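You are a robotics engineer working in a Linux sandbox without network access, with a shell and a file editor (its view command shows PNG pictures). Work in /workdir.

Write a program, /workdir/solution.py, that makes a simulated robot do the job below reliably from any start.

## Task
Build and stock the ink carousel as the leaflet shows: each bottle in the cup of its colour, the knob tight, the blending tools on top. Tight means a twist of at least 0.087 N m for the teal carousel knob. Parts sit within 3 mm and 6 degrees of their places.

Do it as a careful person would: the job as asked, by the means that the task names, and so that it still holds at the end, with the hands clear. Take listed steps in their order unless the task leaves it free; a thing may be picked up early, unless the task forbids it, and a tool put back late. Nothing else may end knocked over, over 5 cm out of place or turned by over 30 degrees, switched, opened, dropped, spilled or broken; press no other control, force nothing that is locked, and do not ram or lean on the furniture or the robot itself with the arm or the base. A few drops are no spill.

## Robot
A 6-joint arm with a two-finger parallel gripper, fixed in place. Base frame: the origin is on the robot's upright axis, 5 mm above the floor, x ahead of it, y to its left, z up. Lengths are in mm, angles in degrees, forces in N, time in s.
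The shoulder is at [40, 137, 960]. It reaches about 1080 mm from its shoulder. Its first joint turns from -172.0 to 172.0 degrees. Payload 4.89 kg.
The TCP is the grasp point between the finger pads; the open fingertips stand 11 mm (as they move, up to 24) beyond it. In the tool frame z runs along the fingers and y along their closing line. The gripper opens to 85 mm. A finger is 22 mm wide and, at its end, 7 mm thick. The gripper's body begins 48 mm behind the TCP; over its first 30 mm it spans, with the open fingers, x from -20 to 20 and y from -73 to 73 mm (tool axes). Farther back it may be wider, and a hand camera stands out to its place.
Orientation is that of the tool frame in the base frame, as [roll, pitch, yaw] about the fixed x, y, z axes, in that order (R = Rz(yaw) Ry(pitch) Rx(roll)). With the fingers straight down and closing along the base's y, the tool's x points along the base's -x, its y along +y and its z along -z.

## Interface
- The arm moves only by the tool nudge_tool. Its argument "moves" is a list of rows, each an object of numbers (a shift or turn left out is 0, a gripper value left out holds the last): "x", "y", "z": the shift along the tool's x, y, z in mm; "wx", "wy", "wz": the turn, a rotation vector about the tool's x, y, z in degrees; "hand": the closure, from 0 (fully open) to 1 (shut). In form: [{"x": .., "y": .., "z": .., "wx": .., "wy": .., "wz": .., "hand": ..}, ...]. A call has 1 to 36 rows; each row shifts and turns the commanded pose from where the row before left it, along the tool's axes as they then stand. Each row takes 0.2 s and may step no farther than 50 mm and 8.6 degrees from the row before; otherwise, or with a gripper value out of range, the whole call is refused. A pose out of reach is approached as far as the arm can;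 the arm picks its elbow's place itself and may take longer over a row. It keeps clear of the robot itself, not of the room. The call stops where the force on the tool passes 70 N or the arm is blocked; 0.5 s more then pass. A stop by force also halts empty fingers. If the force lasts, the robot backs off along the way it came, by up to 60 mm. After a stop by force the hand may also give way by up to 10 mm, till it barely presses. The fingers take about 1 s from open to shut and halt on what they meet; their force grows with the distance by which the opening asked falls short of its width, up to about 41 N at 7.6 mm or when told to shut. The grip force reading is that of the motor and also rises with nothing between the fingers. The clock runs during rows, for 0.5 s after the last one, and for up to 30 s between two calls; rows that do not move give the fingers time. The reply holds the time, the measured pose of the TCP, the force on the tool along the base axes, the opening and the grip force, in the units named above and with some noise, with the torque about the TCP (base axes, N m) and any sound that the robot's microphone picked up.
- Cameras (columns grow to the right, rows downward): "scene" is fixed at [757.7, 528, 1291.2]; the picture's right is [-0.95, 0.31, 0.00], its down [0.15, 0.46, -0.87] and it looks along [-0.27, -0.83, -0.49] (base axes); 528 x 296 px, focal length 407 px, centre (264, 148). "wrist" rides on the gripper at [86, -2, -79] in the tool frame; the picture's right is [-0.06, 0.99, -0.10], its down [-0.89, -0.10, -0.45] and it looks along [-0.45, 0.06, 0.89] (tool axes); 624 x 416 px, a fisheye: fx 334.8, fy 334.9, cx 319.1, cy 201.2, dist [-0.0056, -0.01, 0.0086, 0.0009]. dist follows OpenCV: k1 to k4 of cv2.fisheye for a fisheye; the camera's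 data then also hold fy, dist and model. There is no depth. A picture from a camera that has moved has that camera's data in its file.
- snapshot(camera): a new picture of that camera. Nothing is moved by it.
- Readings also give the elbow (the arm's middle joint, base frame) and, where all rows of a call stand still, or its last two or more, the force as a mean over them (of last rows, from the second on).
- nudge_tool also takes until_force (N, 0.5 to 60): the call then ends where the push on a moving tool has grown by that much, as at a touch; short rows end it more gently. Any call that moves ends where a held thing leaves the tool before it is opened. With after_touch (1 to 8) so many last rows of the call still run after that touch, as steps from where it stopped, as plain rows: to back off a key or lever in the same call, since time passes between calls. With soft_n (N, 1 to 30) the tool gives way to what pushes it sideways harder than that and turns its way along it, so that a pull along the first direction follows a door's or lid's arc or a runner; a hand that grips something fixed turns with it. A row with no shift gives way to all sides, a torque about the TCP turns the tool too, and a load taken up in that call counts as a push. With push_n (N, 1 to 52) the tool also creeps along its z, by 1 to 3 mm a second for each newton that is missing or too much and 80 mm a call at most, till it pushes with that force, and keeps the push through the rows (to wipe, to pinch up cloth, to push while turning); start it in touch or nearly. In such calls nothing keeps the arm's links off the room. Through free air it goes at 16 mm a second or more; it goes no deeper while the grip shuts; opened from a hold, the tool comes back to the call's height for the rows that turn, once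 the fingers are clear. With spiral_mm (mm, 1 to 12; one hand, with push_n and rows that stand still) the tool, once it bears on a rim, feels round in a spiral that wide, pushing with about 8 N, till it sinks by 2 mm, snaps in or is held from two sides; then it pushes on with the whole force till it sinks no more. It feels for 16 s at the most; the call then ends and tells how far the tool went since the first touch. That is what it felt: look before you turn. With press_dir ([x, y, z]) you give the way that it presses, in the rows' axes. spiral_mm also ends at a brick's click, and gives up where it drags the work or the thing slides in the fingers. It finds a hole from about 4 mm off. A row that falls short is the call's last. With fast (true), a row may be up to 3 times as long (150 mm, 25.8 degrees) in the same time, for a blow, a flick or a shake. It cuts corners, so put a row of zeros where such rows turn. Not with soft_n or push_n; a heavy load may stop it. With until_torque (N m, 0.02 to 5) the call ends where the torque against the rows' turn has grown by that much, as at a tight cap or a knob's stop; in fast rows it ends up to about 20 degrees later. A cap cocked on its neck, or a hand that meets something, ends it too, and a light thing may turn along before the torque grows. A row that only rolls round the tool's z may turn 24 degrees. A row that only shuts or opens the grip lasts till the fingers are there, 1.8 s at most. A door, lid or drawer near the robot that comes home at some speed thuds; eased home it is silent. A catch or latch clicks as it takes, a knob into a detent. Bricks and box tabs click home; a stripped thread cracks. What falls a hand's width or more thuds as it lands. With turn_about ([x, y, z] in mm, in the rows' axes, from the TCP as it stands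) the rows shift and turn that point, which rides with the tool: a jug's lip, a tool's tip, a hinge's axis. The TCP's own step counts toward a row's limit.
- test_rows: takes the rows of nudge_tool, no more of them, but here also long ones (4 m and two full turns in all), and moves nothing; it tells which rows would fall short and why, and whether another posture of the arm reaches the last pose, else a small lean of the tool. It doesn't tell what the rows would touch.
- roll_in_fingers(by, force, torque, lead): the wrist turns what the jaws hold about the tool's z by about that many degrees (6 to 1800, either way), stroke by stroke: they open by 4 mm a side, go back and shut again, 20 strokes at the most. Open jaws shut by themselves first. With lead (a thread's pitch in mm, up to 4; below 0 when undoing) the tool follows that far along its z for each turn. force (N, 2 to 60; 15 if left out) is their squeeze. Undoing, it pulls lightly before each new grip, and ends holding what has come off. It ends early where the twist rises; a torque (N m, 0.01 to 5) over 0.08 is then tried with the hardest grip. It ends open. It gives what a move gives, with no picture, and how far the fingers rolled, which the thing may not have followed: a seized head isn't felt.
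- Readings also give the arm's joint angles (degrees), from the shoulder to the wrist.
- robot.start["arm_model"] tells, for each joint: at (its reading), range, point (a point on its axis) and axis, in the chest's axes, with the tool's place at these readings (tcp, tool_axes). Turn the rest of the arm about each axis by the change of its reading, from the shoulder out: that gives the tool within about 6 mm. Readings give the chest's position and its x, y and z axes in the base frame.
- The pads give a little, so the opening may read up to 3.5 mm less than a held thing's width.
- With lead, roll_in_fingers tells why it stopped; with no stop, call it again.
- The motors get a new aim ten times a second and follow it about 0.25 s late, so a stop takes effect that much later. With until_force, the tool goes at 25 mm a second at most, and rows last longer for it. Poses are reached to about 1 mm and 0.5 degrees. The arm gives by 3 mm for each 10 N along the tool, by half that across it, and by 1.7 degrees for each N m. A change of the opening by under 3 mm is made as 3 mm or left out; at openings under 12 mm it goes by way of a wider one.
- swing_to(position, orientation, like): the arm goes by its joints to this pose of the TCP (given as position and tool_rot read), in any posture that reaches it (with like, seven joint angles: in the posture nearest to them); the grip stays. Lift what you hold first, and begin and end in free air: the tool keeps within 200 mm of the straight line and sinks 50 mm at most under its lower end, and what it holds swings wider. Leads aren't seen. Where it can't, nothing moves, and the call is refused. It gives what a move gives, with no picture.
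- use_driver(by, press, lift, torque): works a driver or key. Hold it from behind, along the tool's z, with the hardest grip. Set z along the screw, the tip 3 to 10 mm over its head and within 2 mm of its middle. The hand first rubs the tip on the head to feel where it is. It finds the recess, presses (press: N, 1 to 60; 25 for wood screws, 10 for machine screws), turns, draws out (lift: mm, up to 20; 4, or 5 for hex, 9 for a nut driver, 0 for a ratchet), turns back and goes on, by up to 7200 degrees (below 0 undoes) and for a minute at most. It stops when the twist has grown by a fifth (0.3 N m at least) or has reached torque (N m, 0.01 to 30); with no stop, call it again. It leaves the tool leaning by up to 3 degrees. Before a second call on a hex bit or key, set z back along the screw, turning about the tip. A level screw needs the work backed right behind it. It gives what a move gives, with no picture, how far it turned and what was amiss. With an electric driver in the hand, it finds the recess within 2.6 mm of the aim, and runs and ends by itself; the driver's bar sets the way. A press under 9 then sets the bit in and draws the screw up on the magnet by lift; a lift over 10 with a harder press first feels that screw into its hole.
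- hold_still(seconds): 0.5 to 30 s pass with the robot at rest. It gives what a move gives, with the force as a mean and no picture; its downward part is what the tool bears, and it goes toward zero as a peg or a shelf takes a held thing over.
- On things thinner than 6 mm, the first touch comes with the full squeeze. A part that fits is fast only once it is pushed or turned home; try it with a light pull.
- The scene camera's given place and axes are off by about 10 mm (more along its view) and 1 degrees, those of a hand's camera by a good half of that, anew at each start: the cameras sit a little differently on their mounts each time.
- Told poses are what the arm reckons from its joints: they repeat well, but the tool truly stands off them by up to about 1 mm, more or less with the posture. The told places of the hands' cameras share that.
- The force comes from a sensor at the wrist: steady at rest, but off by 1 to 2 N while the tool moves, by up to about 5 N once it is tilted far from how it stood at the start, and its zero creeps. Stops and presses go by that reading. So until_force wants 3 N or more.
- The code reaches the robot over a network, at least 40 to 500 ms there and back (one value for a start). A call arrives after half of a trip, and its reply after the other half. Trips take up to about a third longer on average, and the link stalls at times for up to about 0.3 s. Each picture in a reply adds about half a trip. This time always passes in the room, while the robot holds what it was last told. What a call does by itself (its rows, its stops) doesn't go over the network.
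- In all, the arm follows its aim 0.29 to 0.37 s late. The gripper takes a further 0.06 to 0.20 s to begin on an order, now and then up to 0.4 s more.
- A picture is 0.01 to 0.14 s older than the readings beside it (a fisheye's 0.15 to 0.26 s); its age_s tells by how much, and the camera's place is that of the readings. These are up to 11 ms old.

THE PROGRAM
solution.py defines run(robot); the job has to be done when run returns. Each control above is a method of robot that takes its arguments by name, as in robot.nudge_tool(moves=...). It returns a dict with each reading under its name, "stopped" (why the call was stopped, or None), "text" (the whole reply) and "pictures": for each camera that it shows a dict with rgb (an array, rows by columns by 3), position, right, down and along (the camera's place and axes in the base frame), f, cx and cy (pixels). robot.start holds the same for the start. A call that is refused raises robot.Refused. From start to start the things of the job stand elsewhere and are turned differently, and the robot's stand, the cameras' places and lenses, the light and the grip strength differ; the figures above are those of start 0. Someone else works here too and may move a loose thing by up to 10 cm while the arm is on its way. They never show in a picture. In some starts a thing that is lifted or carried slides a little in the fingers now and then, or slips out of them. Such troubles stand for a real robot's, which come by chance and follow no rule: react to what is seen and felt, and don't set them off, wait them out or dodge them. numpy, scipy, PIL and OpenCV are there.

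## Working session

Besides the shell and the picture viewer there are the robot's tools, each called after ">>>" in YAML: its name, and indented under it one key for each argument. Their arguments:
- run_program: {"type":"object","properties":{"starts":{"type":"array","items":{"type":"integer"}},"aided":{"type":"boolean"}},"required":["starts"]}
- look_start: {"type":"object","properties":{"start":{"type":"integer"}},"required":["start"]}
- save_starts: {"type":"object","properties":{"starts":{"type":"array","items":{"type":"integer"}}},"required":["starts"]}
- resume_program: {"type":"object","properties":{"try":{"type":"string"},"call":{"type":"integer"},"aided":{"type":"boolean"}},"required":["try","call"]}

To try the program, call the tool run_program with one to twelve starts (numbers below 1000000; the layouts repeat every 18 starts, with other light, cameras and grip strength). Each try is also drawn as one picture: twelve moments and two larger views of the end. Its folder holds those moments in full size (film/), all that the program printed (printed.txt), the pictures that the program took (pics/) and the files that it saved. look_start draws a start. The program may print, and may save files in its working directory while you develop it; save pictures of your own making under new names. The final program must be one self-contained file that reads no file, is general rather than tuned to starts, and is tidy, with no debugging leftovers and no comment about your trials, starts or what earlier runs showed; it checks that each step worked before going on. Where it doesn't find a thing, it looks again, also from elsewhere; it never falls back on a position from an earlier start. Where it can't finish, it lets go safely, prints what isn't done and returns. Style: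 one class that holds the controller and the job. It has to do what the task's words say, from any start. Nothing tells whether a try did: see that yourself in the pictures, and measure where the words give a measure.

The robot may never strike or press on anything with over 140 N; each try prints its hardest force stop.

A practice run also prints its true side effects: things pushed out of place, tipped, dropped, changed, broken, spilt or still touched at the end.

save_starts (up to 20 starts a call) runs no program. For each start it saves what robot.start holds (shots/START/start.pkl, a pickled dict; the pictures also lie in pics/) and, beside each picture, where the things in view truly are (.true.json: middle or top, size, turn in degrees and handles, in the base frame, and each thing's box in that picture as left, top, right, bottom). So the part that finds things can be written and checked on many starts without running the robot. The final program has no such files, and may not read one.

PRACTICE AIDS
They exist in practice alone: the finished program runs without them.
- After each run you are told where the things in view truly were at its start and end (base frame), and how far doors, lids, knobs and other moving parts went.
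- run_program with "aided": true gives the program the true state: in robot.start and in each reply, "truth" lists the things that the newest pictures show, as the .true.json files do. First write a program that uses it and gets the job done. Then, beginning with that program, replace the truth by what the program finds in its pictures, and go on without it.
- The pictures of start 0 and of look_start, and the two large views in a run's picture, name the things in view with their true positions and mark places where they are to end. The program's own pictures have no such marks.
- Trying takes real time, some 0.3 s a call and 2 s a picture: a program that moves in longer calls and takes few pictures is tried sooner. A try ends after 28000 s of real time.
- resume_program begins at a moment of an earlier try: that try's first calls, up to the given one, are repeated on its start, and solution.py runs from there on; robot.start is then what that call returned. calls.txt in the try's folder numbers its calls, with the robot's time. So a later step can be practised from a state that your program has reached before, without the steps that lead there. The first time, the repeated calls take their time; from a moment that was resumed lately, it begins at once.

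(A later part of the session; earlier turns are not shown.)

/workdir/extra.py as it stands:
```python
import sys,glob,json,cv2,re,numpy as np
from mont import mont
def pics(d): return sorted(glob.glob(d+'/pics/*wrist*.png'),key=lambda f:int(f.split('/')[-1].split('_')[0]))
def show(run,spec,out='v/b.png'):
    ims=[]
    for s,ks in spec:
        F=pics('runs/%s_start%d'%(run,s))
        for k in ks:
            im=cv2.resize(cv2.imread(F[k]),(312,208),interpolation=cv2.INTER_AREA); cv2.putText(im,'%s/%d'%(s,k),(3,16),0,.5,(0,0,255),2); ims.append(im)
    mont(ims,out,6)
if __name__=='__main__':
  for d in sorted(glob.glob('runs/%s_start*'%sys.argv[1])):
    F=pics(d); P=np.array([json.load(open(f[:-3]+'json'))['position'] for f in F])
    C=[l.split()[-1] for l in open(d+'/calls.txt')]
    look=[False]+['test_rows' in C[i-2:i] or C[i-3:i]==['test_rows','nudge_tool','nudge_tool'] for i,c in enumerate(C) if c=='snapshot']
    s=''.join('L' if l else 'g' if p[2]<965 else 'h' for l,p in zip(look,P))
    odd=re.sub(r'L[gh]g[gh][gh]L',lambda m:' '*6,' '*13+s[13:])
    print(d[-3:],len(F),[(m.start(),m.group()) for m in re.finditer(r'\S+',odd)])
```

```bash
cd /workdir && cat src/30_survey.py
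```

```text
    # ---------------------------------------------------------------- taking stock

    def look_from(self, eye, rot):
        """A view from this camera place, reached high over everything; None if the arm can't get there."""
        goal = eye - rot @ CAMERA_IN_TOOL
        height = max(min(self.position[2], self.table + SURVEY_HEIGHT - 95), goal[2])
        way = [(np.r_[self.position[:2], max(self.position[2], goal[2] - 60)], self.rot)]
        apart = wrap(azimuth_of(goal) - azimuth_of(self.position))
        if abs(apart) > 50:
            between = azimuth_of(self.position) + apart / 2
            way.append((polar(600, between, height), pointing(between)))
        if height > goal[2] + 30:
            way.append((polar(min(np.hypot(*goal[:2]), 720), azimuth_of(goal), height), rot))
        way.append((goal, rot))
        return self.snap() if self.reachable(way) and self.move(way) else None

    def survey(self, shift):
        """Views of the whole table: a near arc that looks outward and a far arc that looks down."""
        scene = self.robot.start['pictures']['scene']
        eye, along = np.array(scene['position']), np.array(scene['along'])
        centre = azimuth_of(eye + along * (self.table - eye[2]) / along[2]) + shift
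        ends = max(centre - 55, LAST_AZIMUTH), centre + 55
        stops = [(540, a, a + skew, pitch) for a, skew, pitch in
                 zip(np.linspace(*ends, 6), (0, -40, 40, -40, 40, -20), (-10, 5, 5, 5, 5, -10))]
        stops += [(850, a, a + 130, -20) for a in np.linspace(ends[1] - 8, ends[0] - 3, 6)]
        if azimuth_of(self.position) > centre:
            stops = stops[5::-1] + stops[:5:-1]
        views = []
        for radius, azimuth, heading, pitch in stops:
            for retreat in (0, 6, 12):
                view = self.look_from(polar(radius, azimuth + retreat, self.table + SURVEY_HEIGHT),
                                      pointing(heading + retreat, pitch))
                if view is not None:
                    views.append(view)
                    break
        return views

    def overlaps(self, part, others):
        """Whether a part would take up room that another has."""
        points = self.surface(part)
        return any(self.apart(part, other) < self.footprint(other, part)
                   or self.distance(other, points).min() < -2.5 for other in others)

    def coloured_right(self, part, views, others=()):
        """Whether the part's place shows the colour of its chief material; None if that is out of sight."""
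        material, centre, spread = LOOKS[part.kind]
        seen = self.colours(part, views, others).get(material)
        return None if seen is None else bool(np.linalg.norm((seen - centre) / spread) < 1)

    def find(self, models, views, count, others, area=WORKSPACE):
        """Up to `count` parts that the views show resting like the models, apart from the others; the surest first."""
        found = []
        for model in models:
            perched = self.rise(model) > 2
            freedom = np.diag([4.0, 4, 4, 10, 10, 4]) if perched else self.on_table(model)
            reaches = (10, 10, 7, 7, 5, 3, 2, 1.3, 1) if perched and model.kind in CUPS else (2, 1.3, 1)
            for guess in self.candidates(model, views, count + (2 if model.kind in CUPS else 8), others, area):
                showing = self.showing(guess, views)
                if showing and (perched or not self.overlaps(guess, others)):
                    part = self.fit([guess], showing, freedom, others, reaches)[0]
                    part.merit = self.support(part, showing, others)[0]
                    if part.merit > SURE_SUPPORT[part.kind] and self.coloured_right(part, showing, others):
                        found.append(part)
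        chosen = []
        for part in sorted(found, key=lambda p: -p.merit):
            if len(chosen) < count and not self.overlaps(part, [*others, *chosen]):
                chosen.append(part)
        return chosen

    def measure_table(self, views):
        """Finds the table's height and the kit's size from the tall parts, which look much alike at any size."""
        trials = []
        for height in TABLE_HEIGHTS:
            self.table, parts = height, []
            for kind, count in (('spacer', 1), ('tool', 3), ('bottle', 7)):
                parts += self.candidates(self.resting(kind), views, count, parts)
            trials.append((sum(part.merit for part in parts), height, parts))
        _, self.table, parts = max(trials, key=lambda trial: trial[0])
        self.calibrate_by_parts(views, parts, (3, 2, 1.3))

    def find_all(self, views):
        """Adds the parts that aren't known yet; tells whether the kit is complete."""
        for toppled, (kind, count) in product((False, True), KIT.items()):
            wanted = count - len(self.of_kind(kind))
            if wanted:
                models = [self.resting(kind, tilt=tilt) for tilt in (TOPPLED_TILTS.get(kind, ()) if toppled else (0,))]
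                self.parts += self.find(models, views, wanted, self.parts)
        return len(self.parts) == sum(KIT.values())

    def of_kind(self, kind):
        return [part for part in self.parts if part.kind == kind]

    def others(self, *parts):
        """The parts whose places are known, but for these."""
        return [other for other in self.parts if not other.lost and not any(other is part for part in parts)]

    @staticmethod
    def name_inks(colours):
        """Gives each colour the name of an ink, no name twice."""
        misses = (np.array(colours)[:, None] - np.array(list(INKS.values()))) * HUE
        return [list(INKS)[i] for i in linear_sum_assignment((misses ** 2).sum(2))[1]]

    def ink_of(self, bottle, views):
        seen = self.colours(bottle, self.showing(bottle, views) or views, self.others(bottle))
        return seen.get('shoulder', seen.get('ink', np.zeros(3)))

    def name_cups(self, tray, views):
        seen = self.colours(tray, self.showing(tray, views) or views, self.others(tray))
        return self.name_inks([seen.get('cup %d' % i, np.zeros(3)) + [0.2, 0, 0] for i in range(len(INKS))])

    def take_stock(self):
        """Finds and names every part of the kit."""
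        views = []
        for shift in (0, 14, -14):
            views += self.survey(shift)
            self.parts = []
            self.calibrate_by_features(views)
            self.measure_table(views)
            if self.find_all(views[-12:]) or self.find_all(views):
                break
        else:
            raise RuntimeError('not found: ' + ', '.join(k for k in KIT if len(self.of_kind(k)) < KIT[k]))
        self.calibrate_by_parts(views, self.parts, (1.3, 1))
        bottles, (tray,), (self.foot,) = map(self.of_kind, ('bottle', 'large tray', 'foot'))
        colours = [self.ink_of(bottle, views) for bottle in bottles]
        for bottle, colour, ink in zip(bottles, colours, self.name_inks(colours)):
            bottle.colour, bottle.ink, bottle.name = colour, ink, ink + ' bottle'
        tray.cups = self.name_cups(tray, views)
        self.foot.mounted = True
        places = [part.base[:2] for part in self.parts]
        by_robot = [polar(350, azimuth_of(place) + angle)[:2] for place in places for angle in (-40, 40)]
        self.work_area = ConvexHull(places).equations
        self.open_area = ConvexHull(places + by_robot).equations

    # ---------------------------------------------------------------- keeping track

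    def look_at(self, point, aside=0.0):
        """A view of a point from above with the hand empty; `aside` moves the camera round the robot, in mm."""
        radius = np.hypot(*point[:2])
        for retreat in (0, 50, 100, 160):
            eye = polar(np.clip(radius - 60, 470 + retreat / 2, 800 - retreat),
                        max(azimuth_of(point) + np.degrees(aside / radius), LAST_AZIMUTH - 5 + retreat / 12),
                        self.clear_height() + 115)
            # Tall things may stand beyond the parts.
            eye[2] = np.interp(outside(self.open_area, eye), (30, 130), (eye[2], self.table + SURVEY_HEIGHT))
            ahead = point - eye + polar(25, azimuth_of(point))
            heading = azimuth_of(point) + np.clip(wrap(azimuth_of(ahead) - azimuth_of(point)), -70, 70)
            slant = np.degrees(np.arctan2(ahead @ polar(1, heading), -ahead[2]))
            view = self.look_from(eye, pointing(heading, slant - 24))
            if view is not None:
                return view
        raise RuntimeError('the arm finds no place to look from')

    def carousel(self):
        return [part for part in self.parts if part.mounted]

    def in_place(self, part, view):
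        """Whether the view shows the part where it is thought to be; None if too little of it is in sight."""
        others = self.others(part)
        merit, length = self.support(part, [view], others)
        if length < 30 or length < 0.35 * self.support(part, [view])[1]:
            return None
        if merit < SURE_SUPPORT[part.kind] - 0.05:
            return False
        return bool(merit > 2 * LEAST_SUPPORT) or self.coloured_right(part, [view], others)

    def refit(self, group, views, freedom, reaches=(3, 2, 1.3, 1), pivot=None):
        """Updates a group's poses from views; gives the shift of its first part."""
        before = group[0].base
        for part, fitted in zip(group, self.fit(group, views, freedom, self.others(*group), reaches, pivot)):
            part.base, part.rot = fitted.base, fitted.rot
        return group[0].base - before

    def review(self, view, point):
        """Checks the loose parts round a point against a view and marks those that have gone."""
        for part in self.others(*self.carousel()):
            if np.linalg.norm((part.base - point)[:2]) < 230 and self.showing(part, [view]):
                pose = part.base, part.rot
                self.refit([part], [view], self.on_table(part))
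                there = self.in_place(part, view)
                if not there:
                    part.base, part.rot = pose
                    part.lost = there is not None

    def recognise(self, found, views):
        """Takes a find for the lost part that it is most like, if any."""
        lost = [part for part in self.of_kind(found.kind) if part.lost]
        misses = [self.apart(part, found) / 2000 for part in lost]
        if found.kind == 'bottle':
            misses = [np.linalg.norm((part.colour - self.ink_of(found, views)) * HUE) / 0.4 for part in lost]
        if lost and min(misses) < 1:
            part = lost[np.argmin(misses)]
            part.base, part.rot, part.lost = found.base, found.rot, False
            if part.kind == 'large tray':
                self.align_cups(part, views)

    def align_cups(self, tray, views):
        """Turns the large tray's model by whole cups till their colours are where the views show them."""
        seen = self.name_cups(tray, views)
        votes = np.bincount([(seen.index(ink) - i) % len(seen) for i, ink in enumerate(tray.cups)])
        if votes.max() >= 4:
            tray.rot = tray.rot @ turn(UP * 360 * votes.argmax() / len(seen))

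    def search(self, views, area=WORKSPACE, ledges=()):
        """Looks for the lost parts in these views: on the table, or else on or against ledges of these heights."""
        for kind in KIT:
            # A tray may lie askew on top of anything.
            for heights in [(0,), (10, 22), (35, 50)] if kind in CUPS else [ledges or (0,)]:
                lost = sum(part.lost for part in self.of_kind(kind))
                poses = list(product((0, *TOPPLED_TILTS.get(kind, ())), heights))
                poses += [(tilt, 3) for tilt in LEANING_TILTS.get(kind, ()) if ledges]
                models = [self.resting(kind, tilt=tilt, rise=rise) for tilt, rise in poses if lost]
                for found in self.find(models, views, lost + 1, self.others(), area):
                    if outside(self.work_area, self.middle(found)) < STRAY:
                        self.recognise(found, views)

    def look_round(self, point):
        return [self.look_at(point, aside) for aside in (-130, 0, 130)]

    def find_strays(self):
        """Looks for each lost part round where it was."""
        for part in self.parts:
            if part.lost:
                point = np.r_[self.middle(part)[:2], self.table]
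                views = self.look_round(point)
                self.review(views[1], point)
                self.search(views, around(point))

    def find_lost(self, part):
        """Finds a lost part again: round where it was, on or against the trays and foot, then anywhere."""
        self.find_strays()
        for shift, reach in ((0, 250), (14, np.inf)):
            for carrier in self.others():
                if part.lost and part.kind not in CUPS and carrier.kind in LEDGES and self.apart(part, carrier) < reach:
                    area = around(carrier.base, self.shapes[carrier.kind].radius * self.scale + 45)
                    ledges = [self.rise(carrier) + height * self.scale for height in LEDGES[carrier.kind]]
                    self.search(self.look_round(carrier.base), area, ledges)
            if part.lost:
                self.search(self.survey(shift))
        if part.lost:
            raise RuntimeError('the %s is not to be found' % part.name)

    def inspect(self, part):
        """A view from above that shows a loose part where it now is."""
        for aside in (0, 0, 60, -60, 120):
            if part.lost:
                self.find_lost(part)
            view = self.look_at(self.middle(part), aside)
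            self.review(view, part.base)
            if not part.lost:
                self.find_strays()
            if not part.lost:
                return view
        raise RuntimeError('the %s is not to be made out' % part.name)

    def top_tray(self):
        """The carousel's highest tray, or its foot while it has none."""
        trays = [part for part in self.carousel() if part.kind in CUPS]
        return max(trays, key=lambda tray: tray.base[2], default=self.foot)

    def reseat(self):
        """Lines the carousel's parts up with its top tray."""
        self.foot.base = np.r_[self.top_tray().base[:2], self.foot.base[2]]
        for part in sorted(self.carousel(), key=lambda mounted: mounted.base[2])[1:]:
            part.base = self.seat_place(part.seat)

    def track_carousel(self, views, carrier, rise=0.0):
        """Updates the carousel's place from the outlines of the foot or a tray, and of what sits on that."""
        group = [carrier] + [part for part in self.carousel() if part is not self.foot and part.seat.carrier is carrier]
        shift = self.refit(group, views, self.on_table(carrier, rise), (5, 3, 2, 1.3, 1))
        for part in self.others(*group):
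            if part.mounted:
                part.base = part.base + shift

    def find_carousel(self):
        """Looks for the carousel round where it was, after it has been moved or its tray has spun."""
        top, point = self.top_tray(), self.middle(self.foot)
        model = placed(top, UP * top.base[2], np.eye(3))
        for found in self.candidates(model, self.look_round(point), 1, (), around(point)):
            if found.merit > 0.2:
                top.base, top.rot = found.base, found.rot
                self.reseat()

    def inspect_carousel(self, aside=0.0):
        """Looks at the carousel from above; tells whether it was found."""
        for again in range(3):
            if again:
                self.find_carousel()
            self.carousel_view = view = self.look_at(self.middle(self.foot), aside)
            self.foot.base, top = np.r_[self.foot.base[:2], self.table], self.top_tray()
            self.reseat()
            self.track_carousel([view], top)
            if self.in_place(top, view):
                if top.kind == 'large tray':
                    self.align_cups(top, [view])
                self.reseat()
                self.review(view, self.foot.base)
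                return True
        return False
```

```bash
cd /workdir && cat src/40_plan.py
```

```text
    # ---------------------------------------------------------------- planning

    def clear_height(self):
        """The height above which the hand and what it holds pass over every part."""
        return max(self.surface(part)[:, 2].max() for part in self.carousel()) + 22

    def hand_points(self, opening):
        """Points on the hand in the tool frame: those on the pads, and the rest."""
        boxes = self.finger_boxes(min(opening, FULL_OPENING)) + list(HAND_BOXES)
        return (np.concatenate([self.box_points(*box, 4) for box in boxes[:4]]),
                np.concatenate([self.box_points(*box, 8) for box in boxes[4:]]))

    @staticmethod
    def endwise(part, rot):
        return abs(part.rot[:, 2] @ rot[:, 1]) > 0.7

    def grip_width(self, part, rot):
        if self.endwise(part, rot):
            return self.shapes[part.kind].height * self.scale
        return (GRIPS[part.kind][2] if self.upright(part) else part.grip[1]) * self.scale

    def grip_position(self, part, rot):
        """Where the TCP goes to grip a part with the tool turned so."""
        (height, depth), axis = np.multiply(GRIPS[part.kind][:2], self.scale), part.rot[:, 2]
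        point, slope = part.base + axis * height, axis @ rot
        if not self.upright(part):
            point = self.middle(part) if self.endwise(part, rot) else part.base + axis * part.grip[0] * self.scale
            depth, slope = min(point[2] - self.table - 2, 10.0), rot[2]
        sine, cosine = abs(slope[[0, 2]])
        from_side = min(11.0, 0.6 * depth / max(sine, 1e-6)) if self.upright(part) or self.endwise(part, rot) else 11.0
        from_tip = (depth - from_side * sine) / cosine
        tip = self.fingertip(self.grip_width(part, rot))
        return point - rot @ [np.sign(slope[0]) * (from_side - 11), 0, tip - from_tip]

    def grips(self, part):
        """Families of tool orientations for gripping a part; within a family it sits alike in the hand."""
        axis = part.rot[:, 2]
        if not self.lying(part):
            lean = Rotation.align_vectors([axis * np.sign(axis[2])], [UP])[0].as_matrix()
            return [[lean @ pointing(heading, pitch) for heading in HEADINGS] for pitch in PITCHES]
        by_ends = self.shapes[part.kind].height * self.scale < FULL_OPENING - 5 and abs(axis[2]) < 0.2
        sides = (0, 180, 90, 270) if by_ends else (0, 180)
        return [[pointing(azimuth_of(axis) + side, pitch)] for side in sides for pitch in PITCHES + (54, -54)]

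    def tall_points(self, obstacles):
        """Points on the obstacles that are high enough to meet the arm's links."""
        points = np.concatenate([self.surface(part)[::4] for part in obstacles])
        return points[points[:, 2] > self.table + 50]

    def arm_cost(self, position, rot, tall_points):
        """How awkward a pose is for the arm; it is kept over the area that the parts show to be open."""
        arm = self.posture(position, rot)
        if min(arm.spare, self.posture(position + UP * 90, rot).spare) < 6 or abs(arm.roll) > 166:
            return np.inf
        corners = np.r_[[position - rot[:, 2] * 190], arm.chain]
        links = np.concatenate([np.linspace(a, b, 4) for a, b in zip(corners, corners[1:])])
        gap = min(cdist(links, tall_points).min(), links[:, 2].min() - self.table) - LINK_RADIUS
        if gap < 5:
            return np.inf
        spots = np.r_[np.array([[0, 50, -55], [0, -50, -55], [85, 0, -100], [-40, 0, -110]]) @ rot.T + position, links]
        sizes = np.r_[np.full(4, 20.0), np.full(len(links), LINK_RADIUS)]
        intrusion = (outside(self.open_area, spots) + sizes - 25 - 0.4 * (spots[:, 2] - self.table)).max()
        return (0.5 * max(intrusion, 0) + 0.6 * max(30 - gap, 0) + 0.3 * max(30 - arm.spare, 0)
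                + max(-106 - arm.swing, 0) + 0.15 * max(330 - np.hypot(*arm.chain[1, :2]), 0)
                + 0.015 * abs(arm.roll) + 0.1 * max(abs(arm.roll) - 140, 0))

    def gap_above(self, points, obstacles):
        """The least gap between obstacles and points that come straight down to their places."""
        gap = 40.0
        for part in obstacles:
            shape, middle = self.shapes[part.kind], self.middle(part)
            size = np.hypot(shape.radius, shape.height / 2) * self.scale + 12
            near = points[(np.linalg.norm((points - middle)[:, :2], axis=1) < size) & (points[:, 2] < middle[2] + size)]
            if len(near):
                rises = np.arange(0, max(middle[2] + size - near[:, 2].min(), 1), 7.0)
                gap = min(gap, self.distance(part, near + rises[:, None, None] * UP).min())
        return gap

    def failed_at(self, position, rot):
        """How often much the same pose has come to nothing."""
        return sum(np.linalg.norm(position - spot) < 15 and np.trace(rot.T @ attitude) > 2.8
                   for spot, attitude in self.failures)

    def best_pose(self, options, opening, obstacles, bound, stroke=None):
        """The cheapest of (cost, position, rot) options that is clear and in reach, if it costs less than the bound.

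        With a stroke, the hand is to move on that way from the pose.
        """
        pads, rest = self.hand_points(opening)
        shifts = [np.zeros(3)] if stroke is None else np.linspace(0, stroke, 5)
        tall = self.tall_points(obstacles)
        options = sorted(((cost + max(self.arm_cost(position + shift, rot, tall) for shift in shifts[::4])
                           + 30 * self.failed_at(position, rot), position, rot)
                          for cost, position, rot in options), key=lambda option: option[0])
        clear, refusals = [], 0
        while refusals < 10:
            if clear and (not options or clear[0][0] <= min(options[0][0], bound)):
                cost, position, rot = clear.pop(0)
                if cost >= bound:
                    break
                if self.reachable(self.way_to(position, rot) + [(position + shifts[-1], rot)]):
                    return Record(cost=cost, position=position, rot=rot)
                refusals += 1
            elif options and options[0][0] < bound:
                cost, position, rot = options.pop(0)
                points = np.r_[pads, rest] @ rot.T + position
                gap = min(self.gap_above(np.concatenate([points + shift for shift in shifts]), obstacles),
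                          points[len(pads):, 2].min() - self.table)
                if gap > 2:
                    clear.append((cost + 2.5 * max(10 - gap, 0), position, rot))
                    clear.sort(key=lambda option: option[0])
            else:
                break
        return None

    def plan_setting(self, part, position, rot, seat, obstacles, bound=WORST_COST):
        """The best pose for setting a part on a seat after gripping it at this pose."""
        axis = part.rot[:, 2] @ rot
        if self.endwise(part, rot):
            pitch = np.degrees(np.arcsin(-rot[2, 0])) if seat.tilt else np.inf
        else:
            pitch = min(wrap(np.degrees(np.arctan2(-axis[0], -axis[2])) + np.array([seat.tilt, -seat.tilt])), key=abs)
        cost = 0.2 * abs(pitch) + 3 * (pitch < -5) + 3 * abs(rot[2, 0]) + 12 * self.endwise(part, rot)
        if abs(pitch) > seat.most_pitch or cost >= bound:
            return None
        options, base, relative = [], (part.base - position) @ rot, rot.T @ part.rot
        for heading in HEADINGS + azimuth_of(seat.carrier.rot[:, 0]):
            setting = pointing(heading, pitch)
            place = self.seat_place(seat, part.kind, setting @ relative)
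            crosswise = 8 * (1 + setting @ axis @ unit(place * [1, 1, 0])) if seat.tilt else 0.0
            options.append((cost + crosswise, place - setting @ base, setting))
        return self.best_pose(options, self.grip_width(part, rot) + RELEASE_PLAY, obstacles, bound)

    def plan(self, part, seat, ignored=()):
        """The tool's orientations for taking a part and for setting it on a seat; None if there are none."""
        best, bound, obstacles = None, WORST_COST, self.others(part, *ignored)
        if self.gap_above(self.surface(part) + UP * 6, obstacles) < -1.5:
            return None
        for grip in [None] if self.upright(part) else TOPPLED_GRIPS[part.kind]:
            part.grip = grip
            for rots in self.grips(part):
                options = [(0.0, self.grip_position(part, rot), rot) for rot in rots]
                setting = self.plan_setting(part, *options[0][1:], seat, obstacles, bound)
                taking = setting and self.best_pose(options, self.grip_width(part, rots[0]) + GRIP_PLAY, obstacles,
                                                    bound - setting.cost)
                if taking:
                    best, bound = (taking.rot, setting.rot), taking.cost + setting.cost
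            if best:
                break
        return best

    def blocker(self, part, seats):
        """A neighbour that has to go before the part can be taken to one of the seats; None if that doesn't help."""
        gaps = [(self.apart(other, part) - self.shapes[other.kind].radius, other) for other in self.others(part)
                if not other.mounted or other.kind in ('bottle', 'tool')]
        near = [other for gap, other in sorted(gaps, key=lambda pair: pair[0])[:7] if gap < 120]
        for count, other in enumerate(near, 1):
            if any(self.plan(part, seat, near[:count]) for seat in seats):
                return other
        return None

    def room_at(self, spots, part):
        """The free room round a part at each of these spots on the table."""
        kept_free = self.shapes['large tray'].radius * self.scale + 30
        room = np.linalg.norm((spots - self.foot.base)[:, :2], axis=1) - kept_free
        for other in self.others(part):
            room = np.minimum(room, cdist(spots[:, :2], self.surface(other)[::5, :2]).min(1))
        return room - self.shapes[part.kind].radius * self.scale

    def plan_push(self, part):
        """A pose and a stroke for the shut fingers that slide a part along the table to more room."""
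        best, bound, obstacles = None, WORST_COST, self.others(part)
        points, middle = self.surface(part), self.middle(part)
        height = min(points[:, 2].max() - self.table - 1, 12.0)
        for direction in np.arange(0, 360, 12):
            along = polar(1, direction)
            way = points + np.linspace(10, PUSH_LENGTH, 7)[:, None, None] * along
            if min(self.distance(other, way).min() for other in obstacles) < -1.5:
                continue
            end = middle + along * PUSH_LENGTH
            cost = (30 - min(self.room_at(end[None], part)[0], 30) + max(np.hypot(*end[:2]) - 850, 0) / 4
                    + max(outside(self.work_area, end), 0) / 2) / 2
            behind = np.r_[middle[:2], self.table + height] + along * (((points - middle) @ along).min() - 18)
            options = []
            for side, pitch, offset in product((90, -90), (0, 15, 27, 37), (-8, -4, 0, 4, 8)):
                rot = pointing(direction + side, pitch)
                from_tip = (height - 1.5 - (11 - offset) * abs(rot[2, 0])) / abs(rot[2, 2])
                if from_tip > 1:
                    options.append((cost + pitch / 10 + abs(offset) / 2,
                                    behind - rot @ [offset, 0, self.fingertip(0) - from_tip], rot))
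            pose = cost < bound and self.best_pose(options, 0.0, obstacles, bound, along * (PUSH_LENGTH + 10))
            if pose:
                best, bound = (pose.position, pose.rot, along * (PUSH_LENGTH + 10)), pose.cost
        return best

    @staticmethod
    def make_seat(carrier, offset, entry, tilt=0.0, most_pitch=56.0):
        """A place on a carrier, in nominal mm; a part meets the post or cup there `entry` above it."""
        return Record(carrier=carrier, offset=np.array(offset, float), entry=entry, tilt=tilt, most_pitch=most_pitch)

    def seat_place(self, seat, kind=None, rot=None):
        """Where the base of a part on this seat is."""
        place = seat.carrier.base + seat.carrier.rot @ seat.offset * self.scale
        if seat.tilt:
            return self.resting(kind, place, seat.tilt, azimuth_of(rot[:, 2])).base
        return place

    def free_seat(self, part, tilt=0.0):
        """A roomy spot on the table within easy reach, near the part if there is a choice.

        A part is laid only where the arm has room to lean in and stand it up later.
        """
        spots = np.array([polar(radius, azimuth, self.table) for radius in range(565, 760 if tilt else 830, 15)
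                          for azimuth in np.arange(LAST_AZIMUTH, 60, 1.5)])
        spots = spots[outside(self.work_area, spots) < -25]
        away = np.linalg.norm((spots - part.base)[:, :2], axis=1)
        merit = np.minimum(self.room_at(spots, part), 90 if tilt else 60) - 0.04 * away - 100 * (away < 60)
        if tilt:
            tall = self.tall_points(self.others(part))
            for skew in (-12, 12):
                merit -= [min(self.arm_cost(spot + UP * 12, pointing(azimuth_of(spot) + skew, 50), tall), 100)
                          for spot in spots]
        return self.make_seat(Record(base=spots[merit.argmax()], rot=np.eye(3), mounted=False), (0, 0, 0), 0, tilt)

    def raised(self, position, rot):
        """The pose above this one that clears all parts, drawn in toward the robot as far as its reach asks."""
        lowest = (np.concatenate(self.hand_points(self.opening)) @ rot[2]).min()
        if self.held is not None:
            lowest = min(lowest, ((self.surface(self.held) - self.position) @ self.rot @ rot[2]).min())
        position = np.r_[position[:2], max(self.clear_height() - lowest, position[2])]
        while self.posture(position, rot).spare < 12:
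            position = position - polar(8, azimuth_of(position))
        return position, rot

    def way_to(self, position, rot):
        """The poses that lead up, across and straight down to a pose."""
        ends = []
        for spot, attitude in ((self.position, self.rot), (position, rot)):
            top = self.raised(spot, attitude)
            ends.append([(np.r_[spot[:2], min(spot[2] + 90, top[0][2])], attitude), top])
        across = [ends[0][1], ends[1][1]]
        turning = abs(self.attitude(*across[0]) - self.attitude(*across[1]))[0] > 60
        if turning or abs(wrap(azimuth_of(position) - azimuth_of(self.position))) > 45:
            across = [(polar(np.clip(np.hypot(*spot[:2]), 610, 700), max(azimuth_of(spot), -65), spot[2]), attitude)
                      for spot, attitude in across]
            return ends[0] + across + ends[1][::-1] + [(position, rot)]
        return ends[0] + ends[1][::-1] + [(position, rot)]
```

```bash
cd /workdir && cat src/50_job.py
```

```text
    # ---------------------------------------------------------------- handling

    def settle(self, goal, rot):
        """Trims the tool's pose until the readings agree with it."""
        for _ in range(3):
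            if np.linalg.norm((goal - self.position) * [1, 1, 0.3]) < 0.4:
                break
            self.move([(goal, rot)], step=10)

    def hold(self, part):
        """Notes a part's present pose as its pose in the hand."""
        self.held, self.in_hand = part, ((part.base - self.position) @ self.rot, self.rot.T @ part.rot)

    def withdraw(self):
        """Draws the empty hand straight up, clear of all parts."""
        self.move(self.way_to(self.position, self.rot)[:2], step=25)

    def let_go(self):
        self.held = None
        self.set_opening(self.opening + RELEASE_PLAY + 1)
        self.withdraw()

    def approach(self, position, rot):
        """Takes the empty hand to a pose, feeling its way down; tells whether nothing was in the way."""
        way = self.way_to(position, rot)
        return self.move(way[:-1]) and self.move(way[-1:], step=5, until_force=6)

    def take(self, part, rot, overview):
        """Grips a part and lifts it; tells whether it is in the hand."""
        width, yaw = self.grip_width(part, rot), azimuth_of(part.rot[:, 2])
        self.set_opening(width + GRIP_PLAY)
        grip = self.grip_position(part, rot)
        above = UP * (self.surface(part)[:, 2].max() + 8 - (self.hand_points(width)[0] @ rot[2]).min() - grip[2])
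        if not self.approach(grip + above, rot):
            return False
        view = self.snap()
        shift = self.refit([part], [view], self.on_table(part), (6, 4, 2, 1.3))
        merit, length = self.support(part, [view], self.others(part))
        if np.linalg.norm(shift) > 5 or length > 100 and merit < LEAST_SUPPORT:
            return False
        self.refit([part], [view, overview], self.on_table(part, 0.5), (2, 1.3, 1))
        if self.lying(part):
            rot = turn(UP * (azimuth_of(part.rot[:, 2]) - yaw)) @ rot
        grip = self.grip_position(part, rot)
        self.settle(grip + above, rot)
        self.move([(grip, rot)], step=4, until_force=5)
        if self.position[2] - grip[2] > 2.5:
            return False
        self.set_opening(width - GRIPS[part.kind][3])
        if abs(self.opening - width) > 3.5:
            self.set_opening(width + GRIP_PLAY)
            return False
        part.base = part.base - self.rot[:, 1] * ((self.middle(part) - self.position) @ self.rot[:, 1])
        self.hold(part)
        self.gripped = Record(width=self.opening, part=placed(part, part.base), view=self.snap())
        self.move([(self.position + UP * 25, rot)], step=8)
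        return self.holding()

    def holding(self):
        """Whether the fingers still have the part between them; one that has slipped out counts as lost."""
        if self.held is not None and self.opening < self.gripped.width - 4:
            self.held.lost, self.held = True, None
        return self.held is not None

    def check_hold(self, view):
        """Whether the part is still in the hand; follows it if it has slid in the fingers."""
        if self.holding():
            part, across, zero = self.held, self.rot[:, 1], np.zeros(3)
            slides = np.outer(np.arange(0, 18, 0.5), -UP)
            support = self.support(part, [view], (), slides)[0]
            mismatch = self.mismatch(part, view, slides, self.gripped.part, self.gripped.view)
            best = (support - 2.5 * mismatch).argmax()
            if best > 2 and support[best] > support[0] + 0.08 and mismatch[best] < 0.9 * mismatch[0]:
                freedom = np.array([np.r_[UP, zero], np.r_[across / 2, zero], np.r_[np.cross(across, UP) / 2, zero],
                                    np.r_[zero, 2 * across]])
                slid = self.fit([placed(part, part.base + slides[best])], [view], freedom, (), (3, 2, 1.3, 1),
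                                self.position + self.rot[:, 2] * 15)[0]
                part.base, part.rot = slid.base, slid.rot
                self.hold(part)
        return self.held is not None

    def push_clear(self, part):
        """Slides a part that can't be gripped to where it has more room; tells whether there was a way to."""
        plan = self.plan_push(part)
        if plan is not None:
            position, rot, stroke = plan
            self.failures.append((position, rot))
            self.set_opening(0)
            if self.approach(position + UP * 2, rot):
                self.move([(position, rot)], step=1, until_force=4)
                position[2] = max(position[2], self.position[2] + 0.5)
                self.move([(position, rot), (position + stroke, rot)], step=5, until_force=8)
                self.move([(self.position - unit(stroke) * 5 + UP * 3, rot)], step=5)
                part.base, part.lost = part.base + stroke, True
            self.withdraw()
        return plan is not None

    def hover(self, seat, rot, height):
        """The tool's pose that has the held part this high above its seat."""
        base, relative = self.in_hand
        if not seat.tilt:
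            rot = Rotation.align_vectors([UP], [rot @ relative[:, 2]])[0].as_matrix() @ rot
        return self.seat_place(seat, self.held.kind, rot @ relative) + UP * height - rot @ base, rot

    def bring(self, seat, rot):
        """Carries the held part to just above a seat and lines it up; tells whether that went well."""
        height = seat.entry * self.scale + 7
        arrived = self.move(self.way_to(*self.hover(seat, rot, height))[:-2], step=30)
        if not (self.check_hold(self.snap()) and arrived):
            return False
        arrived = self.move(self.way_to(*self.hover(seat, rot, height))[-2:], step=5, until_force=6)
        view = self.snap()
        if not (self.check_hold(view) and arrived):
            return False
        if seat.carrier.mounted:
            self.track_carousel([view, self.carousel_view], seat.carrier, 0.5)
            merit, length = self.support(self.top_tray(), [view], self.others(self.top_tray()))
            if length > 150 and merit < LEAST_SUPPORT:
                return False
        self.settle(*self.hover(seat, rot, height))
        return True

    def lower(self, seat, rot, enough):
        """Lowers the held part, slowly at the end, till it rests less than `enough` above its seat.

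        Where it sticks, it is raised a little and gives way to what pushes it sideways, or else feels round.
        """
        idle, aside, height, stuck_at, probes = self.steady_force(), np.zeros(3), np.inf, np.inf, []
        for _ in range(36):
            before, inside, aim = height, height < (seat.entry - 16) * self.scale, min(height, 0) - 3
            position, rot = self.hover(seat, rot, aim)
            landing = [(position + aside + UP * rest, rot) for rest in np.arange(0, min(height - aim, 10), 1.2)[::-1]]
            free = self.move(landing, step=3 if inside else 2.5, until_force=8 if inside else 4.5)
            height = self.position[2] - position[2] + aim
            if not self.holding() or free and height < -7:
                return False
            if height < enough and (not free or height > aim + 0.7):
                return True
            if before - height < 0.7:
                position[2] = self.position[2] + 2.5
                self.move([(position + aside, rot)], step=3)
                push = (self.steady_force() - idle) * [1, 1, 0]
                pushed = np.linalg.norm(push) > 1.3
                if pushed or height < stuck_at - 3:
                    centre = aside + pushed * unit(push) * (0.6 + 0.15 * min(np.linalg.norm(push), 6))
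                    stuck_at, spacing = height, 0.9 if height < seat.entry * self.scale - 4 else 1.4
                    probes = [centre] * int(pushed) + [centre + polar(spacing * ring, azimuth_of(push) + angle)
                                                       for ring in (1, 2) for angle in (0, 120, 240, 60, 180, 300)]
                if not probes or len(probes) % 6 == 0 and not self.check_hold(self.snap()):
                    return False
                aside = probes.pop(0)
                self.move([(position + aside, rot)], step=3)
        return False

    def deliver(self, seat, rot):
        """Sets the held part on a seat and lets go; tells whether it got there."""
        part = self.held
        if not self.bring(seat, rot):
            return False
        if part.kind == 'knob' and seat.carrier is self.foot:
            done = self.catch_thread(seat, rot) and self.screw_down(seat)
        else:
            done = self.lower(seat, rot, 2.5 if seat.carrier.mounted else 6.0)
        if done:
            self.let_go()
            part.rot = self.resting(part.kind, tilt=seat.tilt, yaw=azimuth_of(part.rot[:, 2 if seat.tilt else 0])).rot
            part.base = self.seat_place(seat, part.kind, part.rot)
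        return done

    def put_down(self):
        """Frees the hand after a try that failed: what it holds goes back on the table, unless that is stuck."""
        part = self.held
        if self.holding() and self.move(self.way_to(self.position, self.rot)[:2], step=5, until_force=7):
            for tilt in (0, *TOPPLED_TILTS.get(part.kind, ())[:1]):
                seat = self.free_seat(part, tilt)
                setting = self.holding() and self.plan_setting(part, self.position, self.rot, seat, self.others(part))
                if setting:
                    self.deliver(seat, setting.rot)
        if self.holding():
            drop = self.surface(part)[:, 2].min() - self.table + 3
            self.move([(self.position - UP * drop, self.rot)], step=3, until_force=5)
            self.let_go()
            part.lost = True
        self.withdraw()

    def transfer(self, part, seat):
        """One try at moving a part to a seat; tells whether it got there, or None if the hand has no way to."""
        overview = self.inspect(part)
        plan = self.plan(part, seat)
        if plan is None:
            return None
        taking, setting = plan
        grip = self.grip_position(part, taking)
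        if not self.take(part, taking, overview):
            self.failures.append((grip, taking))
        elif self.deliver(seat, setting):
            return True
        self.put_down()
        return False

    def set_aside(self, part, depth=0):
        """Moves a part to a free spot, upright if that can be done, or else moves what hems it in.

        Tells whether there was anything to try.
        """
        tilts = (0,) if self.upright(part) else (0, TOPPLED_TILTS[part.kind][0])
        mounted, part.mounted = part.mounted, False
        for tilt in tilts:
            spot = self.free_seat(part, tilt).carrier.base
            self.review(self.look_at(spot), spot)
            if self.transfer(part, self.free_seat(part, tilt)) is not None:
                return True
        part.mounted = mounted
        blocker = depth < 2 and self.blocker(part, [self.free_seat(part, tilt) for tilt in tilts])
        if blocker and self.set_aside(blocker, depth + 1):
            return True
        return self.rise(part) < 3 and self.push_clear(part)

    # ---------------------------------------------------------------- the knob

    def twist(self):
        return self.reply['torque'][2]

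    def catch_thread(self, seat, rot):
        """Starts the held knob on the post's end; tells whether the thread then holds it against a light pull."""
        pull = [{'z': -1.0}] * 5 + [STILL, STILL]
        for spiral in (0, 3, 4, 5):
            if not self.lower(seat, rot, np.inf):
                break
            if spiral:
                self.nudge([STILL] * 3, push_n=8, spiral_mm=spiral)
            self.nudge([{'wz': 8.0}] * 5, push_n=3, until_torque=0.1)
            # Easing off the push may stop the first pull by itself.
            if not (self.nudge(pull, until_force=4) or self.nudge(pull, until_force=3.5)):
                return self.holding()
            self.move([self.hover(seat, rot, seat.entry * self.scale + 7)], step=5)
            if not self.check_hold(self.snap()):
                break
        return False

    def screw_down(self, seat):
        """Screws the held knob down from where it meets the thread; tells whether it has come tight on the small tray.

        A knob that binds higher up, or never comes tight, is unscrewed again.
        """
        knob, width, turned, centre = self.held, self.opening, 0.0, self.position[:2]
        whole = 360 * THREAD_LENGTH * self.scale / THREAD_PITCH
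        while self.holding() and turned < 1.7 * whole:
            roll, idle = self.reply['joint angles'][-1], self.twist()
            row = {'wz': 8.0, 'z': 8 * THREAD_PITCH / 360}
            options = {'push_n': 3} if turned < 300 else {}
            free = self.nudge([row] * int(np.clip((165 - roll) / 8, 1, 36)), until_torque=0.06, **options)
            tight = not free and self.tighten(idle)
            turned += self.reply['joint angles'][-1] - roll
            if tight and turned > 0.6 * whole:
                print('The knob is tight at %.2f N m.' % tight)
                return True
            if tight:
                break
            self.held = None
            self.set_opening(width + 10)
            knob.base = np.r_[centre, self.seat_place(seat)[2] + max(whole - turned, 0) * THREAD_PITCH / 360]
            knob.rot, rot = np.eye(3), pointing(self.posture(knob.base, pointing(0)).swing + 130)
            self.move([(self.grip_position(knob, rot), rot)])
            self.settle(self.grip_position(knob, rot), rot)
            self.set_opening(width - 6)
            self.hold(knob)
        for _ in range(3):
            if not self.holding() or 'come off' in self.reply['text']:
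                break
            self.read(self.robot.roll_in_fingers(by=-1200, force=40, lead=-THREAD_PITCH))
        return False

    def tighten(self, idle):
        """Turns on in small steps with the hardest grip; gives the twist if the knob has come tight, else None."""
        twists = [self.twist() - idle]
        while twists[-1] < TIGHT and len(twists) < 80 and self.reply['joint angles'][-1] < 170:
            if len(twists) > 8 and max(twists[-8:]) < 0.04:
                return None
            self.nudge([{'wz': 0.6, 'hand': 1.0}])
            twists.append(self.twist() - idle)
        if twists[-1] >= TIGHT:
            return twists[-1]
        lasting = np.median(twists[-60:])
        return lasting if len(twists) >= 60 and lasting > TIGHT_ENOUGH else None

    # ---------------------------------------------------------------- the job

    def seated(self, part):
        """Whether the part shows on its seat, from above or else from one side."""
        for aside in (0, -90, 90):
            if not self.inspect_carousel(aside):
                break
            shift = self.refit([part], [self.carousel_view], self.on_table(part))
            there = np.linalg.norm(shift) < 3.5 and self.in_place(part, self.carousel_view)
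            self.reseat()
            if there:
                return True
        return False

    def install(self, part):
        """Puts a part on its seat on the carousel and sees that it is there."""
        seat = part.seat
        if part.kind == 'large tray':
            self.make_room()
        for _ in range(12):
            done = self.transfer(part, seat)
            if done is None and not self.set_aside(part):
                break
            over_seat = np.linalg.norm((part.base - self.seat_place(seat))[:2]) < 6
            if done or part.lost and over_seat and part.kind != 'knob':
                part.base, part.rot = self.seat_place(seat), turn(UP * azimuth_of(part.rot[:, 0]))
                part.mounted, part.lost = True, False
                if self.seated(part):
                    return
                part.mounted, part.lost = False, True
            self.inspect_carousel()
        raise RuntimeError('the %s could not be put in its place' % part.name)

    def make_room(self):
        """Moves loose parts away from where the large tray will hang over them or bar the hand."""
        for part in self.others(self.foot):
            margin = 15 if part.kind in ('ring', 'knob') else 6
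            needed = (self.shapes['large tray'].radius + self.shapes[part.kind].radius) * self.scale + margin
            for _ in range(4):
                if part.mounted or part.kind == 'large tray' or np.linalg.norm(part.base - self.foot.base) > needed:
                    break
                self.set_aside(part)

    def on_post(self, height, **limits):
        return self.make_seat(self.foot, UP * height, self.shapes['foot'].height - height, **limits)

    def in_cup(self, tray, index):
        count, circle, _, _, floor, rim = CUPS[tray.kind]
        return self.make_seat(tray, polar(circle, 360 * index / count, floor), rim - floor)

    def check_stock(self):
        """Looks the carousel over from three sides; a bottle or tool that has left its cup counts as lost."""
        views = self.look_round(self.middle(self.foot))
        for tray in self.carousel():
            if tray.kind in CUPS:
                self.track_carousel(views, tray)
        for part in self.carousel():
            if part is not self.foot and part.seat.carrier is self.top_tray():
                verdicts = [self.in_place(part, view) for view in views]
                if False in verdicts and True not in verdicts:
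                    part.mounted, part.lost = False, True

    def build_tier(self, steps):
        """Puts the parts on their seats in order, till a last look finds them all there."""
        for part, seat in steps:
            part.seat = seat
            self.install(part)
        for _ in range(3):
            self.check_stock()
            missing = [part for part, _ in steps if not part.mounted]
            if not missing:
                return
            for part in missing:
                self.install(part)
        raise RuntimeError('parts do not stay in their cups')

    def build(self):
        """The leaflet's steps, in their order."""
        if not self.in_posture():
            self.swing_to_front()
        self.take_stock()
        (large,), (small,), (spacer,), (knob,) = map(self.of_kind, ('large tray', 'small tray', 'spacer', 'knob'))
        rings = sorted(self.of_kind('ring'), key=lambda ring: self.apart(ring, self.foot))
        bottles = {bottle.ink: bottle for bottle in self.of_kind('bottle')}
        self.inspect_carousel()
        self.build_tier([(rings[0], self.on_post(16)), (large, self.on_post(24.7)),
                         *[(bottles[ink], self.in_cup(large, large.cups.index(ink))) for ink in INKS],
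                         (spacer, self.on_post(61)), (rings[1], self.on_post(123))])
        self.build_tier([(small, self.on_post(132)), (knob, self.on_post(160, most_pitch=5)),
                         *[(tool, self.in_cup(small, index)) for index, tool in enumerate(self.of_kind('tool'))]])

    def stand_back(self):
        """Sets down what the hand still holds and takes it well clear of everything."""
        if self.carousel():
            self.put_down()
            azimuth = max(azimuth_of(self.position), LAST_AZIMUTH + 20)
            height = self.clear_height() + 120
            way = [(np.r_[self.position[:2], max(self.position[2], height - 60)], self.rot),
                   (polar(520, azimuth, height), pointing(azimuth))]
            if self.reachable(way):
                self.move(way)

    def run(self):
        for action in (self.build, self.stand_back):
            try:
                action()
            except Exception as trouble:
                print('Stopped:', trouble)
        missing = [part.name for part in self.parts if not part.mounted]
        if not self.carousel():
            print('Not done: nothing has been built.')
        elif missing:
            print('Not done, still to be put in place:', ', '.join(missing))
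        else:
            print('The carousel is built and stocked.')


def run(robot):
    CarouselBuilder(robot).run()
```

```bash
cd /workdir && cat t32.py && cat t31.py && cat t29.py | head -80
```

```text
from t29 import *
import multiprocessing as mp,os
def work(d):
    out=[]
    try: b,P=load(d+'/log.pkl'); F=picfiles(d)
    except Exception as e: return out
    if len(F)!=len(P)+1: return out
    for i,p in enumerate(P[:-1]):
        if p['by']!='look_from' or i<14: continue
        state(b,P,i+1); top=b.top_tray()
        if top is b.foot: continue
        v=b.make_view(dict(p,rgb=cv2.imread(F[i+1])[...,::-1].copy()),p['p'],p['R'],p['w'])
        if np.linalg.norm(b.project(v,b.middle(b.foot)[None])[0]-[315,170])>60 or not b.in_place(top,v): continue
        kind='bottle' if top.kind=='large tray' else 'tool'
        for k in range(CUPS[top.kind][0]):
            place=b.seat_place(b.in_cup(top,k))
            there=[q for q in b.carousel() if np.linalg.norm(q.base-place)<4]
            if there and (i+k)%3: continue
            q=there[0] if there else [q for q in b.of_kind(kind) if not q.mounted and (kind=='tool' or q.ink==top.cups[k])]
            if not there:
                if not q: continue
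                q=q[0]
            old=q.base,q.rot,q.lost; q.base,q.rot,q.lost=place,np.eye(3),False
            m0=b.support(q,[v],b.others(q))[0]
            sh=np.linalg.norm(b.refit([q],[v],b.on_table(q))); m,l=b.support(q,[v],b.others(q)); c=b.colours(q,[v],b.others(q))
            out.append(dict(d=d,i=i+1,name=q.name,there=bool(there),m0=m0,m=m,l=l,sh=sh,c=c,colour=getattr(q,'colour',None),verdict=b.in_place(q,v)))
            q.base,q.rot,q.lost=old
    return out
if __name__=='__main__':
    D=glob.glob('runs/028_*')+glob.glob('runs/052_*')+glob.glob('runs/039_*')
    R=sum(mp.Pool(4).map(work,D,1),[]); pickle.dump(R,open('t32.pkl','wb')); print(len(R))
from t29 import *
np.set_printoptions(precision=2)
b,P=load('runs/052_start160/log.pkl'); state(b,P,27); get=views_of(b,P,'049_start160')
pink=named(b,'pink bottle'); large=named(b,'large tray'); pink.seat=b.in_cup(large,large.cups.index('pink')); pink.mounted=True; pink.base=b.seat_place(pink.seat)
for k in (30,31,32,38,44,114,115,116):
    v=get(k,10 if k<33 else 25); b.look_at=lambda *a:v; print(k,b.inspect_carousel(),end=' ')
    sh=b.refit([pink],[v],b.on_table(pink)); print(sh,np.array(b.support(pink,[v],b.others(pink))),b.in_place(pink,v),{k:c for k,c in b.colours(pink,[v],b.others(pink)).items() if k in('black','neck','shoulder')}); b.reseat()
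b,P=load('runs/052_start157/log.pkl'); state(b,P,26); get=views_of(b,P,'049_start157')
pink=named(b,'pink bottle'); print(pink.base,pink.colour,named(b,'large tray').mounted); pink.lost=True
V=[get(k,10) for k in (31,32,33)]
print([v.eye for v in V],[unit(v.eye-np.array([825,-731,757]))[2] for v in V])
for g in b.candidates(b.resting('bottle',tilt=90),V,3,b.others(),around(pink.base)): print(b.middle(g),g.rot[:,2],g.merit,len(b.showing(g,V)))
for yaw in (-50,-60,-70):
    g=b.resting('bottle',(825,-731),90,yaw); p=b.fit([g],V,b.on_table(g))[0]; print(b.middle(p),azimuth_of(p.rot[:,2]),b.support(p,V),len(b.showing(p,V)),b.coloured_right(p,V),b.colours(p,V)['black'],b.ink_of(p,V),outside(b.work_area,b.middle(p)))
pink.base,pink.rot,pink.lost=p.base,p.rot,False; large=named(b,'large tray')
b.position,b.rot=V[1].tool[:2]
for seat in (b.in_cup(large,large.cups.index('pink')),b.free_seat(pink,0),b.free_seat(pink,90)):
    r=b.plan(pink,seat); print(r and [b.attitude(pink.base,x) for x in r])
print(b.plan_push(pink))
import json,cv2
from t26 import *
from extra import pics as picfiles
def views_of(b,P,run):
    """views of a plain run's pictures, using the tool-camera relation of a logged run of the same start"""
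    p=P[0]; A=np.array([p[k] for k in ('right','down','along')],float).T
    relR=p['R'].T@A; relp=(np.array(p['position'])-p['p'])@p['R']
    F=picfiles('runs/'+run)
    def get(k,w=30.):
        j=json.load(open(F[k][:-3]+'json')); c=dict(p); c.update({q:j[q] for q in ('position','right','down','along')})
        c['rgb']=cv2.imread(F[k])[...,::-1].copy()
        R=np.array([c[q] for q in ('right','down','along')],float).T@relR.T
        return b.make_view(c,np.array(c['position'])-R@relp,R,w)
    return get
def state(b,P,i):
    b.mount,b.table,b.scale,b.parts=copy.deepcopy(P[i]['state']); b.foot=b.of_kind('foot')[0]
def named(b,n): return [p for p in b.parts if p.name==n][0]
if __name__=='__main__':
    b,P=load('runs/052_start160/log.pkl'); state(b,P,25); get=views_of(b,P,'049_start160')
    pink=named(b,'pink bottle'); print(pink.base)
    for k,g in ((45,(46,47)),(93,(94,95)),(100,(101,102)),(106,(109,110)),(138,())):
        v=get(k); c=b.candidates(b.resting('bottle'),[v],1,(),around(pink.base,30))[0]; c=b.fit([c],[v],b.on_table(c))[0]; print(k,'pink',c.base)
        for q in g:
            p,R,_=get(q).tool
            for w in (50,36):
                pts=np.concatenate(b.hand_points(w))@R.T+p
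                print('   ',q,w,p,b.attitude(p,R),'lowest %.1f'%(pts[:,2].min()-730),'gap %.1f'%b.distance(c,pts).min(),'tip in tool',(c.base+UP*72*b.scale-p)@R)
    for q,w in ((16,36),(22,26.7),(149,26.7),(161,29),(193,23)):
        p,R,_=get(q).tool; a,r=b.hand_points(w); print(q,p,b.attitude(p,R),'pads %.1f rest %.1f'%((a@R.T+p)[:,2].min()-730,(r@R.T+p)[:,2].min()-730))
```

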